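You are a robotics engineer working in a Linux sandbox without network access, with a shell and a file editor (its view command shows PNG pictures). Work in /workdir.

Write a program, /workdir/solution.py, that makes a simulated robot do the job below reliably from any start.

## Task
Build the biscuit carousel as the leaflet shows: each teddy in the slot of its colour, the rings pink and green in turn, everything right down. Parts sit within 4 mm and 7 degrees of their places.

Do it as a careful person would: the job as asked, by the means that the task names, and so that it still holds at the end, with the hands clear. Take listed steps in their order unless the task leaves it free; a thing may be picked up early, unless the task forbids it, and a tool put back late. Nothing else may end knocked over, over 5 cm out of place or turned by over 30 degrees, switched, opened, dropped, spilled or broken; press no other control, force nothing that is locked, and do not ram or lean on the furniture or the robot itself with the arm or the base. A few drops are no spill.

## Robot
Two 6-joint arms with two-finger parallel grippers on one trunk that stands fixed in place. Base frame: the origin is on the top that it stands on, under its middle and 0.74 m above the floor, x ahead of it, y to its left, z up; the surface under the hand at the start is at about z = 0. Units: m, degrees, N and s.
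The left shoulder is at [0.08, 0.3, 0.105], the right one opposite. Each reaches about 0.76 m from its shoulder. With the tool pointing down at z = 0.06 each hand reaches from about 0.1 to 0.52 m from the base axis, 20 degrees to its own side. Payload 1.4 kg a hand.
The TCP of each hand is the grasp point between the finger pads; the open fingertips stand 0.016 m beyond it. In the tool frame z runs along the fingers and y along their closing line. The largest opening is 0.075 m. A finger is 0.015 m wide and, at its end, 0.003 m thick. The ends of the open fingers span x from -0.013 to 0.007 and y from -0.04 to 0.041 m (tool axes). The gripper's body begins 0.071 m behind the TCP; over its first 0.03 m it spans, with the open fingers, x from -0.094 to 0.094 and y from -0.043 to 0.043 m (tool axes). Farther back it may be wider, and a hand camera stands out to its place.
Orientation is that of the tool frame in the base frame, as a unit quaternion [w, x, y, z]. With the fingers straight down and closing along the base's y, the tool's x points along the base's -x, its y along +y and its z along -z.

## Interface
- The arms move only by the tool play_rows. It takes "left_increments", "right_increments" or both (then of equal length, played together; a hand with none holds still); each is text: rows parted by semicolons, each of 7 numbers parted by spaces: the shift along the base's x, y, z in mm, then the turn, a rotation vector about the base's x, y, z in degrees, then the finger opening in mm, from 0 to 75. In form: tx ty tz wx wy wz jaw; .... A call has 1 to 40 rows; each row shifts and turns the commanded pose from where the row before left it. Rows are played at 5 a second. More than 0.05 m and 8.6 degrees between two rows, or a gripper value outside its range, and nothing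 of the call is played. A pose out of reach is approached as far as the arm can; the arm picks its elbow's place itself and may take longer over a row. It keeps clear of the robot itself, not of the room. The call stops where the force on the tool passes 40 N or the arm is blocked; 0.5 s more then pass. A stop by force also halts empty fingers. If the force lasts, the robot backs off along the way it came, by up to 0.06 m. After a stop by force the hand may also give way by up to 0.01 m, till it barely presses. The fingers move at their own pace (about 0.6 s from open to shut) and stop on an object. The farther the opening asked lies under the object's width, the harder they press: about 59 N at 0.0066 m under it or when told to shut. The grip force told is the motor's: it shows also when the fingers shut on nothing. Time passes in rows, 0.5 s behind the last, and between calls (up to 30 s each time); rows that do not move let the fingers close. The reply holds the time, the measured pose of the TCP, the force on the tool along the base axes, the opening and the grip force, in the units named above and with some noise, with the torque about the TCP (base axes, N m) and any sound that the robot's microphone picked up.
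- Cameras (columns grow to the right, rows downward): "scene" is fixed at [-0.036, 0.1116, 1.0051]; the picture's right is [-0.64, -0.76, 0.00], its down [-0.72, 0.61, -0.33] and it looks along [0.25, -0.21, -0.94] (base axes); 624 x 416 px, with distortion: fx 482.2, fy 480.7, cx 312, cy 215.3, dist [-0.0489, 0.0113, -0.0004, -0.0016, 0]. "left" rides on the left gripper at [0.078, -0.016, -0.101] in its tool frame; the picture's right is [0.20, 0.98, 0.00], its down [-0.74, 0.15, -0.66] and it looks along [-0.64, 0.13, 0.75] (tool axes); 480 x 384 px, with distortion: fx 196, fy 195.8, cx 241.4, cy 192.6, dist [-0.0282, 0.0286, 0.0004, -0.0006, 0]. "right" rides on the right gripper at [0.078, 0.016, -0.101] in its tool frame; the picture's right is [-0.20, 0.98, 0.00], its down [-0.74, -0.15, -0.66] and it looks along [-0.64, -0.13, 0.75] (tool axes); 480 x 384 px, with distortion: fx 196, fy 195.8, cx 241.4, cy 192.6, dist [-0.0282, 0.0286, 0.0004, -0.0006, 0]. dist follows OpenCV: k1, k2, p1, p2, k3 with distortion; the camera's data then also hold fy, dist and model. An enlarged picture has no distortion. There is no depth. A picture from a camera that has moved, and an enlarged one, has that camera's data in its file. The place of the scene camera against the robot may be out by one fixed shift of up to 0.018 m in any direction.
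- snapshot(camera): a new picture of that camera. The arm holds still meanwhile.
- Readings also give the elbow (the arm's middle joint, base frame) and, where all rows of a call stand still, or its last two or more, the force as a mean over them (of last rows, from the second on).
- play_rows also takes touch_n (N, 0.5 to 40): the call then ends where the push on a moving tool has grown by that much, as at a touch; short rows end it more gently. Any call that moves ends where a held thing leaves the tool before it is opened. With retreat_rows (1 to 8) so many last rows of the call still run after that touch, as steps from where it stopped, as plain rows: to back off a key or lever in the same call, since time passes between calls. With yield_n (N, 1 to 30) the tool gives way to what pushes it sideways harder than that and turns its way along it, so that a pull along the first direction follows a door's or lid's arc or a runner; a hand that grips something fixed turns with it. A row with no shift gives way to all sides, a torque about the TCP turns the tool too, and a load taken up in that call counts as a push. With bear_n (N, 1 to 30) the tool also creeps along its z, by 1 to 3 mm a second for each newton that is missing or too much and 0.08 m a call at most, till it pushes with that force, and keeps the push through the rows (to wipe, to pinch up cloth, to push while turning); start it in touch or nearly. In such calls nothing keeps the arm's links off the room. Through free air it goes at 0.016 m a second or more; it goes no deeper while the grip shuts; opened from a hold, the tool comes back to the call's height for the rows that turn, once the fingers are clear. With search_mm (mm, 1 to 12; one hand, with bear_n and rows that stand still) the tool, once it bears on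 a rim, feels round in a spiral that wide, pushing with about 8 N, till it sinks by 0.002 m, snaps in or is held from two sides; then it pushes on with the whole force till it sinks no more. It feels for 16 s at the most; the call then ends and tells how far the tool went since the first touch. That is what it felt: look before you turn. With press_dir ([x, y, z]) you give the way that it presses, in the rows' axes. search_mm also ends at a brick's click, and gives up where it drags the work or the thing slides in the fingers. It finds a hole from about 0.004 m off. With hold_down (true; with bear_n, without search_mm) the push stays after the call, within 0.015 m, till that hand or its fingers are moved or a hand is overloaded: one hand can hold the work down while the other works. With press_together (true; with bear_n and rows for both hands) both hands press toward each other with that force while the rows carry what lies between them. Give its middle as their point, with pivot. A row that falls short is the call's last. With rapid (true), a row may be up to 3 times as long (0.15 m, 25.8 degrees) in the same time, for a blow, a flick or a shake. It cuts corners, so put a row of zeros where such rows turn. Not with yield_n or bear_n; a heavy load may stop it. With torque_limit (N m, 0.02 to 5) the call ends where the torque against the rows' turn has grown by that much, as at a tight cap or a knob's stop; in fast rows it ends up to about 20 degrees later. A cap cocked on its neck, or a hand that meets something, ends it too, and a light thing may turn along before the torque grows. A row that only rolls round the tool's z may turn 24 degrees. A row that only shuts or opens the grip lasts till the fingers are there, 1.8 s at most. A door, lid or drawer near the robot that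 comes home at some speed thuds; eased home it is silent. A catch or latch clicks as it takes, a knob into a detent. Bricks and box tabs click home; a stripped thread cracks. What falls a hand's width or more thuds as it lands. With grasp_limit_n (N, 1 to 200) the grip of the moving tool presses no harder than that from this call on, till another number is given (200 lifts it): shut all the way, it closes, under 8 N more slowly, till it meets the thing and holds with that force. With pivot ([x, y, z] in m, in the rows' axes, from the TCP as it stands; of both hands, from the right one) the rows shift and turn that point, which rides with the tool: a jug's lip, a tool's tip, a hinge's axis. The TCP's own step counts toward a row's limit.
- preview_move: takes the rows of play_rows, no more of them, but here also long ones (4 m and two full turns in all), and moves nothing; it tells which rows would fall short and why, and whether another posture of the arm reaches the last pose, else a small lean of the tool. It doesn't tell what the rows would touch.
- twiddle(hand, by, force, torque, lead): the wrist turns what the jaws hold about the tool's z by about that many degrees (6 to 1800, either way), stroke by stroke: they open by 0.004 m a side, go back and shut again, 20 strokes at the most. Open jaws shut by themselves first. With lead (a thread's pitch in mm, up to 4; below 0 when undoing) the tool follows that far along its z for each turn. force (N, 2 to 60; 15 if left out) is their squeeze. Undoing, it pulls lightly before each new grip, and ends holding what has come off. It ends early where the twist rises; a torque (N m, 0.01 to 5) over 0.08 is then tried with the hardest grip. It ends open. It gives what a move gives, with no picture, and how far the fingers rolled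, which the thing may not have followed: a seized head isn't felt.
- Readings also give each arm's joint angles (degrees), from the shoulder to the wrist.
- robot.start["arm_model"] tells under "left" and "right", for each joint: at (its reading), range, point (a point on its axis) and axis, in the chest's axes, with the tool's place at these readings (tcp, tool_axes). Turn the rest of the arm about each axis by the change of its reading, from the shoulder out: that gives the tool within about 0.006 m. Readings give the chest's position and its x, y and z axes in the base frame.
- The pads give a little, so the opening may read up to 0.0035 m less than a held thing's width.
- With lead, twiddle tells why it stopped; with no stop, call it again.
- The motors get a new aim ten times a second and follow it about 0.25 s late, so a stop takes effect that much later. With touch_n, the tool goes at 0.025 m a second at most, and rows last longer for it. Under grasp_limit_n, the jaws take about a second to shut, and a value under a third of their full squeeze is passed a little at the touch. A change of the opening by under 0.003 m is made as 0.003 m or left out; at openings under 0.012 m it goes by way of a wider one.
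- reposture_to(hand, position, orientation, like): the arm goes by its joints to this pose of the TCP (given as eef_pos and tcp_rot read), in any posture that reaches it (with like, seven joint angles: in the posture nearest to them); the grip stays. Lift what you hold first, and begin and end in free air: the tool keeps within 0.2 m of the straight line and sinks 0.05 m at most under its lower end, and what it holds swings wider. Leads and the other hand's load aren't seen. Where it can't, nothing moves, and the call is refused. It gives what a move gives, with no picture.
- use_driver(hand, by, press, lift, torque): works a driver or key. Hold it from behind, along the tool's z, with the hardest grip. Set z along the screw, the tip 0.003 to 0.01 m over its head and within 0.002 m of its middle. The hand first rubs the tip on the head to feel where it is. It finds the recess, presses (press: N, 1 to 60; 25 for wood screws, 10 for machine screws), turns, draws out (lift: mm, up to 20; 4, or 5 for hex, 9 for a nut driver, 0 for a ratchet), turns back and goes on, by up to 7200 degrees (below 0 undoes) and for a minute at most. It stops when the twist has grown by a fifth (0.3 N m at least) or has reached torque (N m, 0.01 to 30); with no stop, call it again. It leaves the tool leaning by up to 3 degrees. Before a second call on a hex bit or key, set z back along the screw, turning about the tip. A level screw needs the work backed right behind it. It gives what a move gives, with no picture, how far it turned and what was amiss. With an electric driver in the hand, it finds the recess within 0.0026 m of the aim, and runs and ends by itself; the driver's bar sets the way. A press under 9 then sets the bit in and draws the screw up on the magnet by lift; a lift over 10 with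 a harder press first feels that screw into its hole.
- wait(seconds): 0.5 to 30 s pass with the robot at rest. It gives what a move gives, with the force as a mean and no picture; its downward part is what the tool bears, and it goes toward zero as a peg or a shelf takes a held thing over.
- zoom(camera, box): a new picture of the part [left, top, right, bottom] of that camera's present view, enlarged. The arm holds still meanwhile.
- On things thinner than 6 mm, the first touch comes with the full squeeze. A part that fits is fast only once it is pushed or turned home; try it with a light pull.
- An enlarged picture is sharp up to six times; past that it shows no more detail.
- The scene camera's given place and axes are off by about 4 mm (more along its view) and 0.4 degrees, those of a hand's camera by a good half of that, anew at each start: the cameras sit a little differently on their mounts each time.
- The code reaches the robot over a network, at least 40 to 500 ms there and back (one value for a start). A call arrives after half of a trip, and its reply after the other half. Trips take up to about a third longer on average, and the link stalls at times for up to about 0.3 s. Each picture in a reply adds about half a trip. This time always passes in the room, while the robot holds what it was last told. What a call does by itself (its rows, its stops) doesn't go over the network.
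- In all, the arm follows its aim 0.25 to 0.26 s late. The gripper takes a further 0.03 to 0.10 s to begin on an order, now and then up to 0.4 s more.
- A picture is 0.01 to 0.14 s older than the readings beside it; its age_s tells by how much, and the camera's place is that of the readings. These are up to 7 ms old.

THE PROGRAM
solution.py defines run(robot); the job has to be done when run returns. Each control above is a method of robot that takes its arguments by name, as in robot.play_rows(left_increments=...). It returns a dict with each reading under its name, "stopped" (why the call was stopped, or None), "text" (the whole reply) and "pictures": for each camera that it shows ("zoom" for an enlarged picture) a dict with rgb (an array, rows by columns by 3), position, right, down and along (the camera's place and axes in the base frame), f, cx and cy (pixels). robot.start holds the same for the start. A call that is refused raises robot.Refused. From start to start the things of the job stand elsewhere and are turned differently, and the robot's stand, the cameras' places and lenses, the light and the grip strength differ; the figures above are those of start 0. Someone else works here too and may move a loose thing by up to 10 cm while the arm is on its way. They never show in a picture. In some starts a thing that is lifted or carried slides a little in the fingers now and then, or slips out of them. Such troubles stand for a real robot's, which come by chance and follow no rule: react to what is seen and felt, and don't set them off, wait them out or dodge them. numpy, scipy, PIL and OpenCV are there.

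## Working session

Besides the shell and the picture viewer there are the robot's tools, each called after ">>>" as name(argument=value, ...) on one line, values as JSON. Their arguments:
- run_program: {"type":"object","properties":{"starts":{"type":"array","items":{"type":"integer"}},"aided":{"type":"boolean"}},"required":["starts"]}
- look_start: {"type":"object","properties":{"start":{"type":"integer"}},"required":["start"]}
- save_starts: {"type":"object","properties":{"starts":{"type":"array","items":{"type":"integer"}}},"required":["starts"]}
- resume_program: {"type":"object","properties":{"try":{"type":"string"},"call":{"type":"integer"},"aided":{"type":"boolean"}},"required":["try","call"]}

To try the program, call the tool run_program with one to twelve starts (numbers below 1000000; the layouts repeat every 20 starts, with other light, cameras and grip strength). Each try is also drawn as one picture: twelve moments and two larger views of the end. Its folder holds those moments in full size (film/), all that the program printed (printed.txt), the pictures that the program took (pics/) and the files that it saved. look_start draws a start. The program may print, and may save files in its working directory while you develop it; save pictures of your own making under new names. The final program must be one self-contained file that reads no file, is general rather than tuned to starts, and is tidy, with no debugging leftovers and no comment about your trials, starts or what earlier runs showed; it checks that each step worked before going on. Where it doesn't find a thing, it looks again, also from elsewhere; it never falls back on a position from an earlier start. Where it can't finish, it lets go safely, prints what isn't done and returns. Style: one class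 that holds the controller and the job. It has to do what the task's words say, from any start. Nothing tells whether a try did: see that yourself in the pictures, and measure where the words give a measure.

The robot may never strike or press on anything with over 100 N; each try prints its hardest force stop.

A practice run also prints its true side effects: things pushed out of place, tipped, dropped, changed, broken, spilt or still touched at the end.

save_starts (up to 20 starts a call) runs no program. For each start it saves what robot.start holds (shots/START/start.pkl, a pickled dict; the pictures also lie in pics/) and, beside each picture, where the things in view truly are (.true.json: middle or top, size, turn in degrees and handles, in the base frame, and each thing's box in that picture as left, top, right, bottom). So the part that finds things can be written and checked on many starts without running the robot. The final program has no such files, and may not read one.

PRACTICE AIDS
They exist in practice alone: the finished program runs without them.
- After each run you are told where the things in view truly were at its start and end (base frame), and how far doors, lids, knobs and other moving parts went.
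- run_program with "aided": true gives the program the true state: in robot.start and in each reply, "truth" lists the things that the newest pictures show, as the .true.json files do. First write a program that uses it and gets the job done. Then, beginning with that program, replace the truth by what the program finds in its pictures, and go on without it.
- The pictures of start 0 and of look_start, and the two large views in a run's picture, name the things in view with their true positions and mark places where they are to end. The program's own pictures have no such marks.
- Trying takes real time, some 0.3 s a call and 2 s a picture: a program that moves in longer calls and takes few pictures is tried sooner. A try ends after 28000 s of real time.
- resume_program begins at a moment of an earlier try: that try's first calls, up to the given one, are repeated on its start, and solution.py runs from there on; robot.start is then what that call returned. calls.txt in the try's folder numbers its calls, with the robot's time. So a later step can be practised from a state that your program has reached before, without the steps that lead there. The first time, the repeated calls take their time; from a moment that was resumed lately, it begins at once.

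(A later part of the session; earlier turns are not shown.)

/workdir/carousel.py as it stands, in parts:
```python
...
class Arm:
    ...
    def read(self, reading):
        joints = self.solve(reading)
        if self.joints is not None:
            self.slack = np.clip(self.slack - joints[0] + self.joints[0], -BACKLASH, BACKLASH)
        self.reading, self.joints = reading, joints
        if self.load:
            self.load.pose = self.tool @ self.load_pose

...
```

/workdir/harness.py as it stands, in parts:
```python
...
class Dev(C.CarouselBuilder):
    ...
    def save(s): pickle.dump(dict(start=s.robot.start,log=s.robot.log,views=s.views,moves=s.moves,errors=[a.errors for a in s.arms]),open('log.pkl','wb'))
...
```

View /workdir/v/m.png

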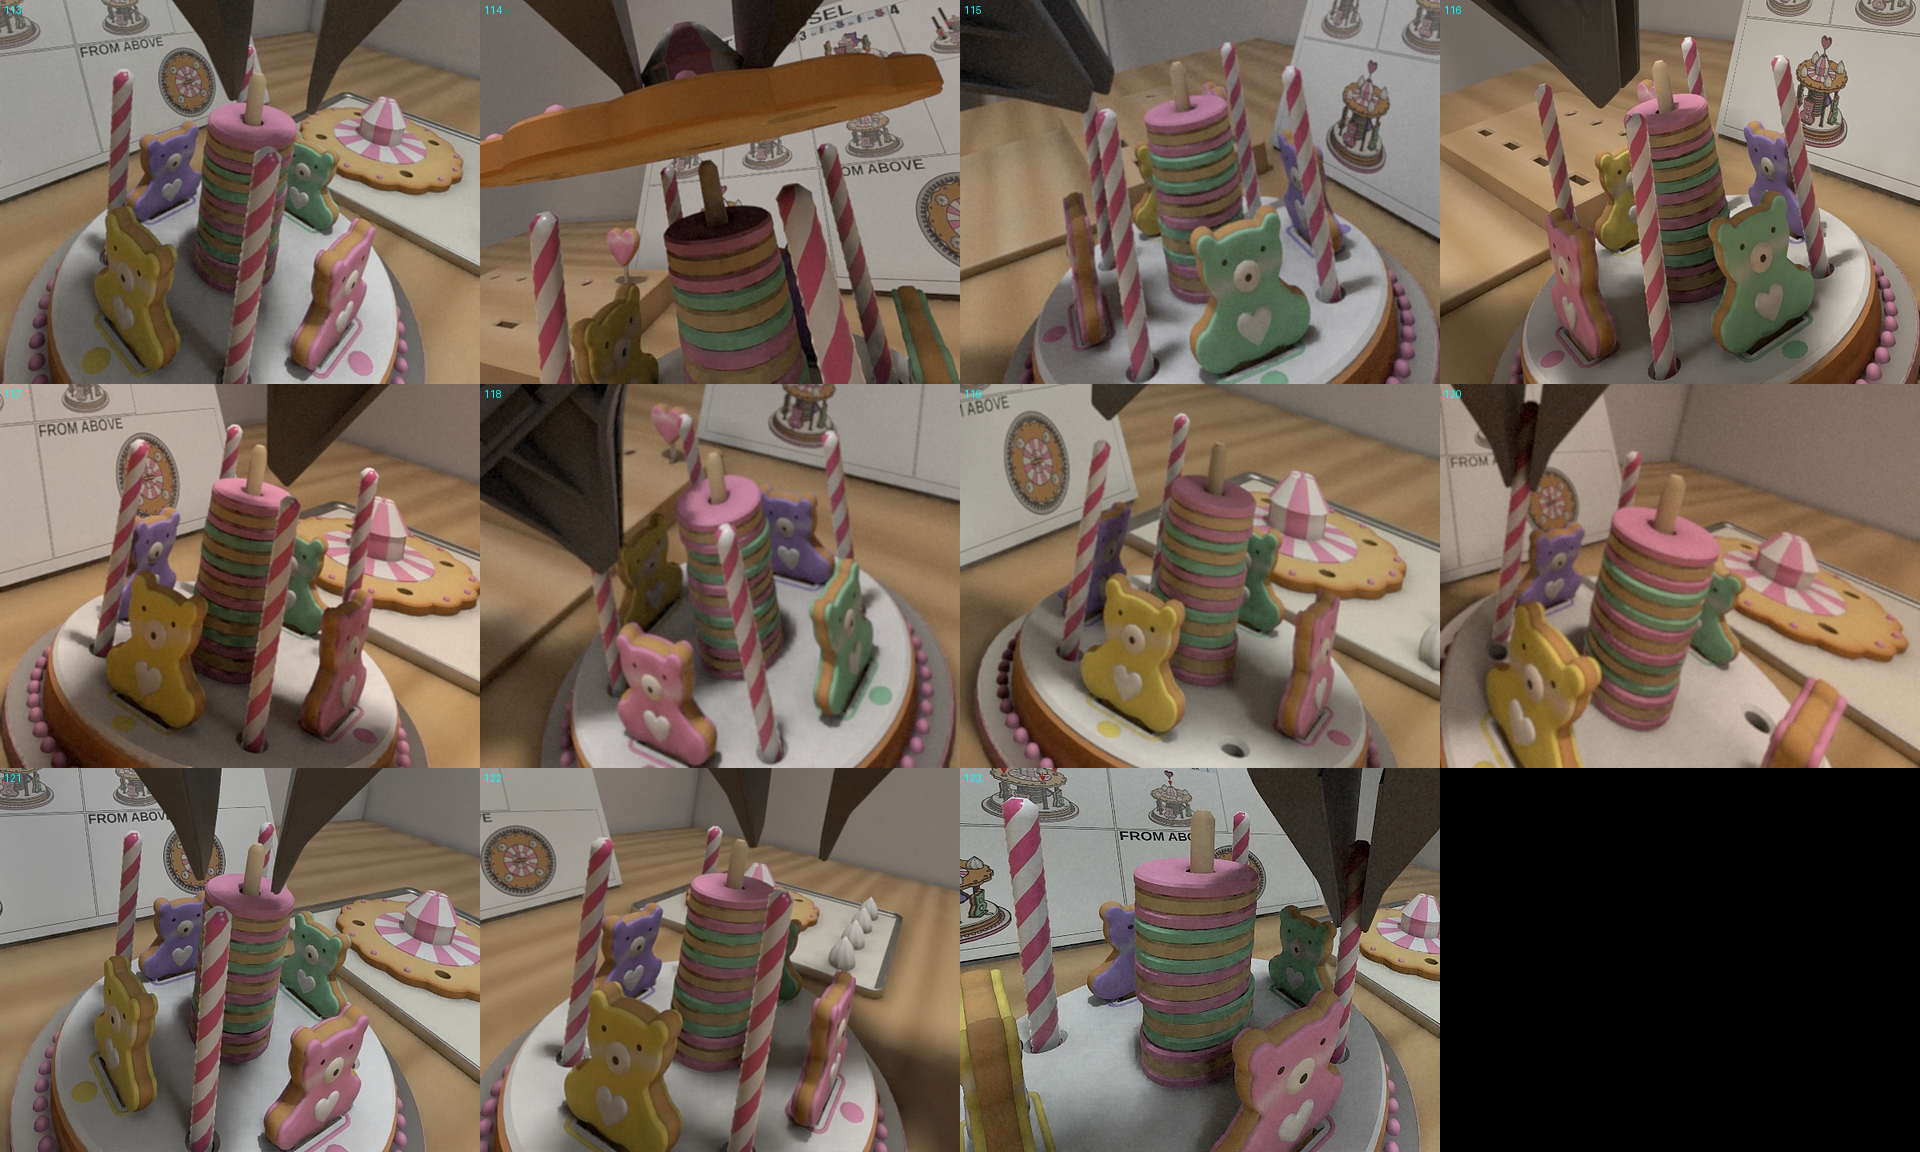

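```bash
cd /workdir; python3 - <<'E'
from PIL import Image, ImageDraw
import glob,re,os
W=Image.new('RGB',(1800,1200))
for row,s in enumerate((115,117)):
    f=sorted(glob.glob(f'runs/049_start{s}/pics/*.png')); n=len(f); pick=f[int(n*.2):int(n*.8):max(1,int(n*.6/36))][:36]
    for k,p in enumerate(pick):
        i=Image.open(p).convert('RGB').rotate(180).resize((200,150)); ImageDraw.Draw(i).text((2,2),f'{s} {os.path.basename(p)[:4]}',fill=(0,255,255))
        W.paste(i,(200*(k%9),600*row+150*(k//9)))
W.save('v/m.png')
E
cmp solution.py runs/049_start123/solution.py && echo "solution.py is the tested version"
```

```text
solution.py is the tested version
```

View /workdir/v/m.png

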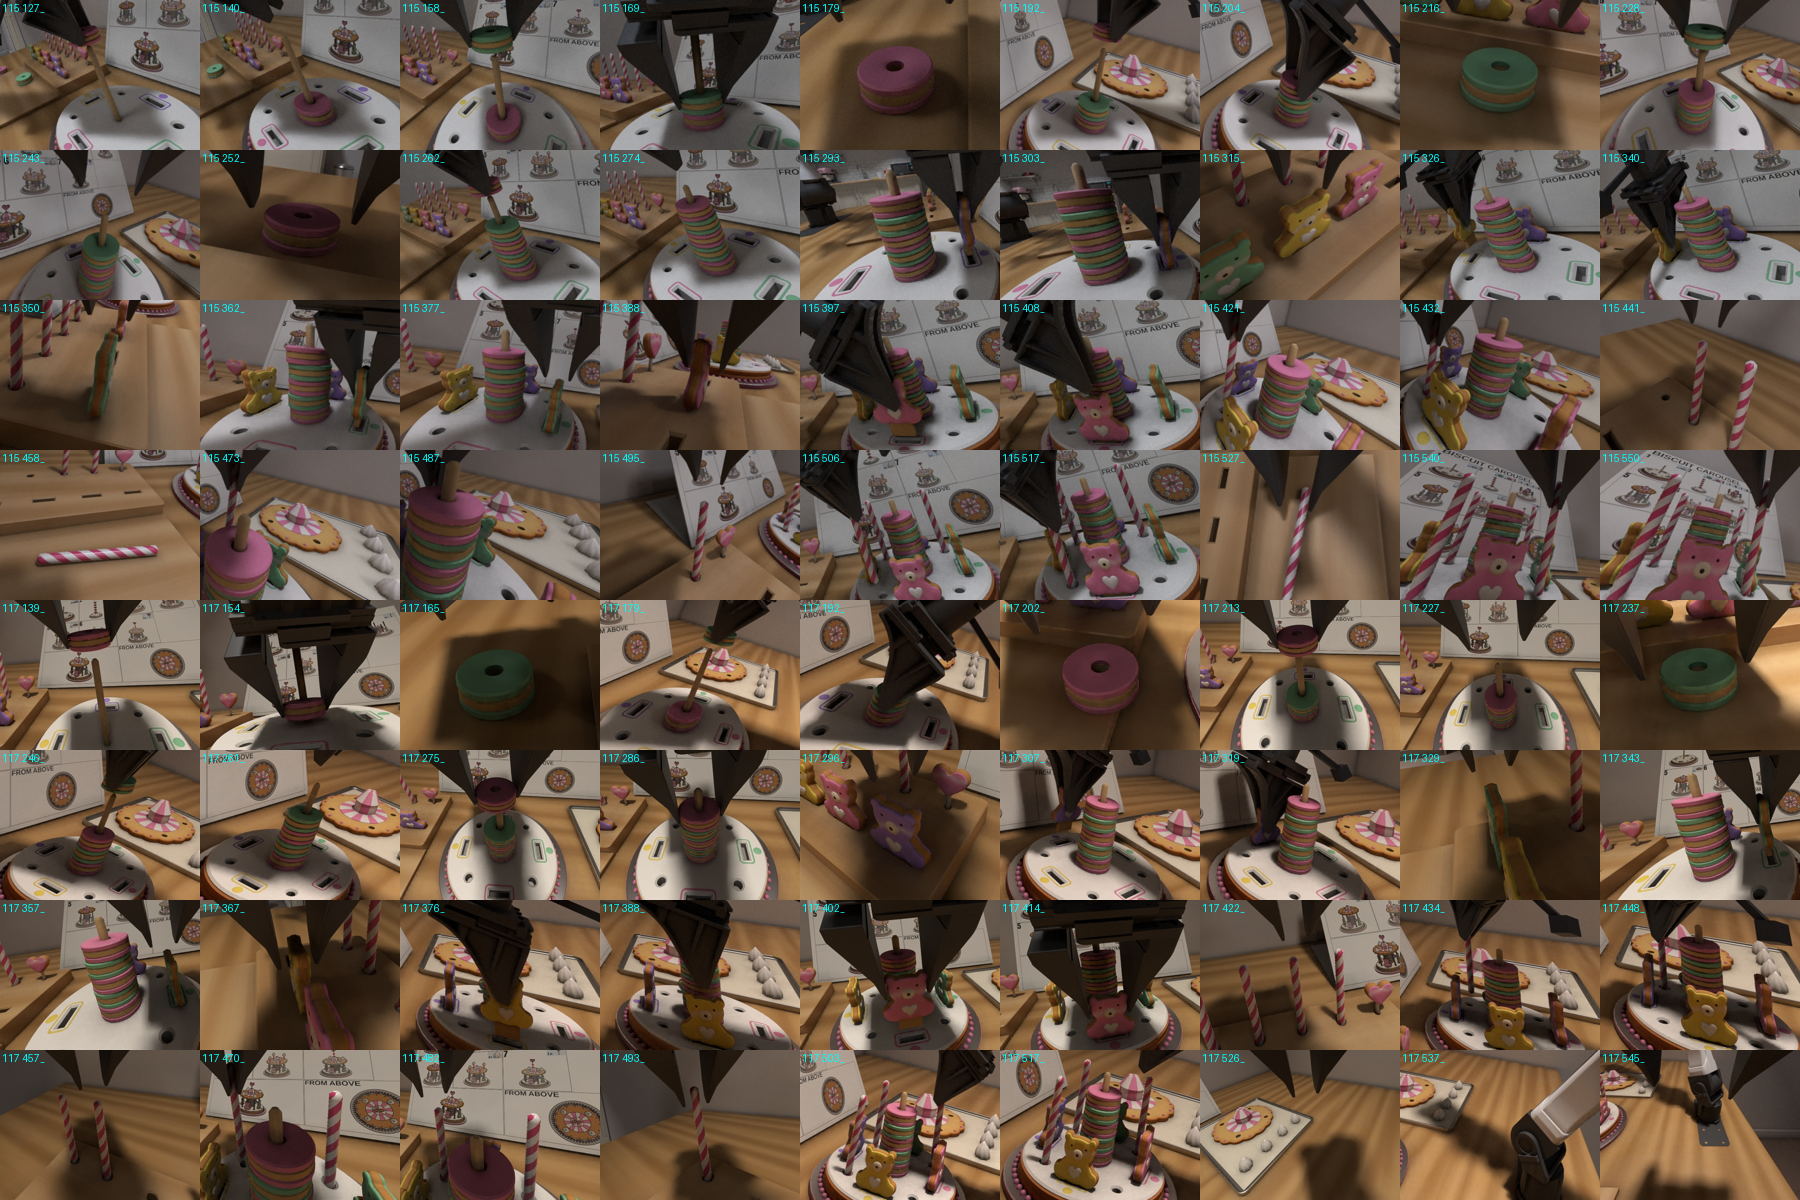

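```bash
cd /workdir; python3 - <<'E'
from PIL import Image, ImageDraw
import glob,os
f=[p for p in sorted(glob.glob('runs/049_start117/pics/*.png')) if 515<=int(os.path.basename(p)[:3])<=640]
f=f[::max(1,-(-len(f)//40))]
W=Image.new('RGB',(1600,750))
for k,p in enumerate(f[:40]):
    i=Image.open(p).convert('RGB').rotate(180).resize((200,150)); ImageDraw.Draw(i).text((2,2),os.path.basename(p)[:3],fill=(0,255,255)); W.paste(i,(200*(k%8),150*(k//8)))
W.save('v/m.png')
E
```

```text
(no output)
```

View /workdir/v/m.png

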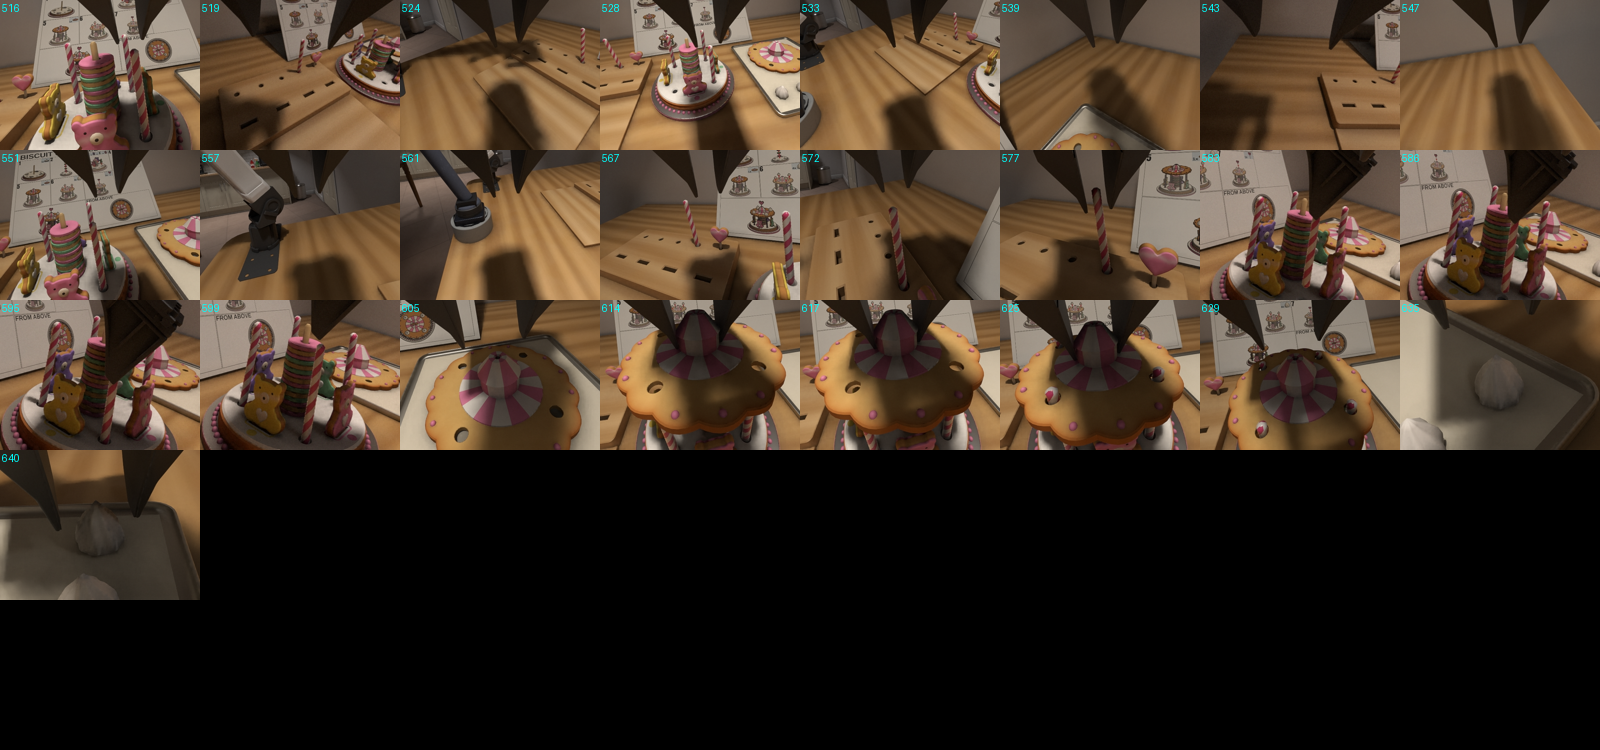

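```bash
cd /workdir && ls -l solution.py && cmp solution.py carousel.py && echo same_as_carousel && python3 -c "import ast;t=ast.parse(open('solution.py').read());print('parses; classes:',[n.name for n in t.body if isinstance(n,ast.ClassDef)]);print('run defined:',any(isinstance(n,ast.FunctionDef) and n.name=='run' for n in t.body))"; grep -nE "open\(|pickle|truth|np\.load|imwrite|imread" solution.py | head
```

```text
-rw-r--r-- 1 agent agent 100987 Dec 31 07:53 solution.py
same_as_carousel
parses; classes: ['Shape', 'Grip', 'Kind', 'Thing', 'Obstacles', 'Camera', 'View', 'Freedom', 'Fit', 'Arm', 'Trouble', 'Seat', 'Plan', 'CarouselBuilder']
run defined: True
748:    """One arm's geometry, its last readings, and the errors that lie between those and the truth."""
```

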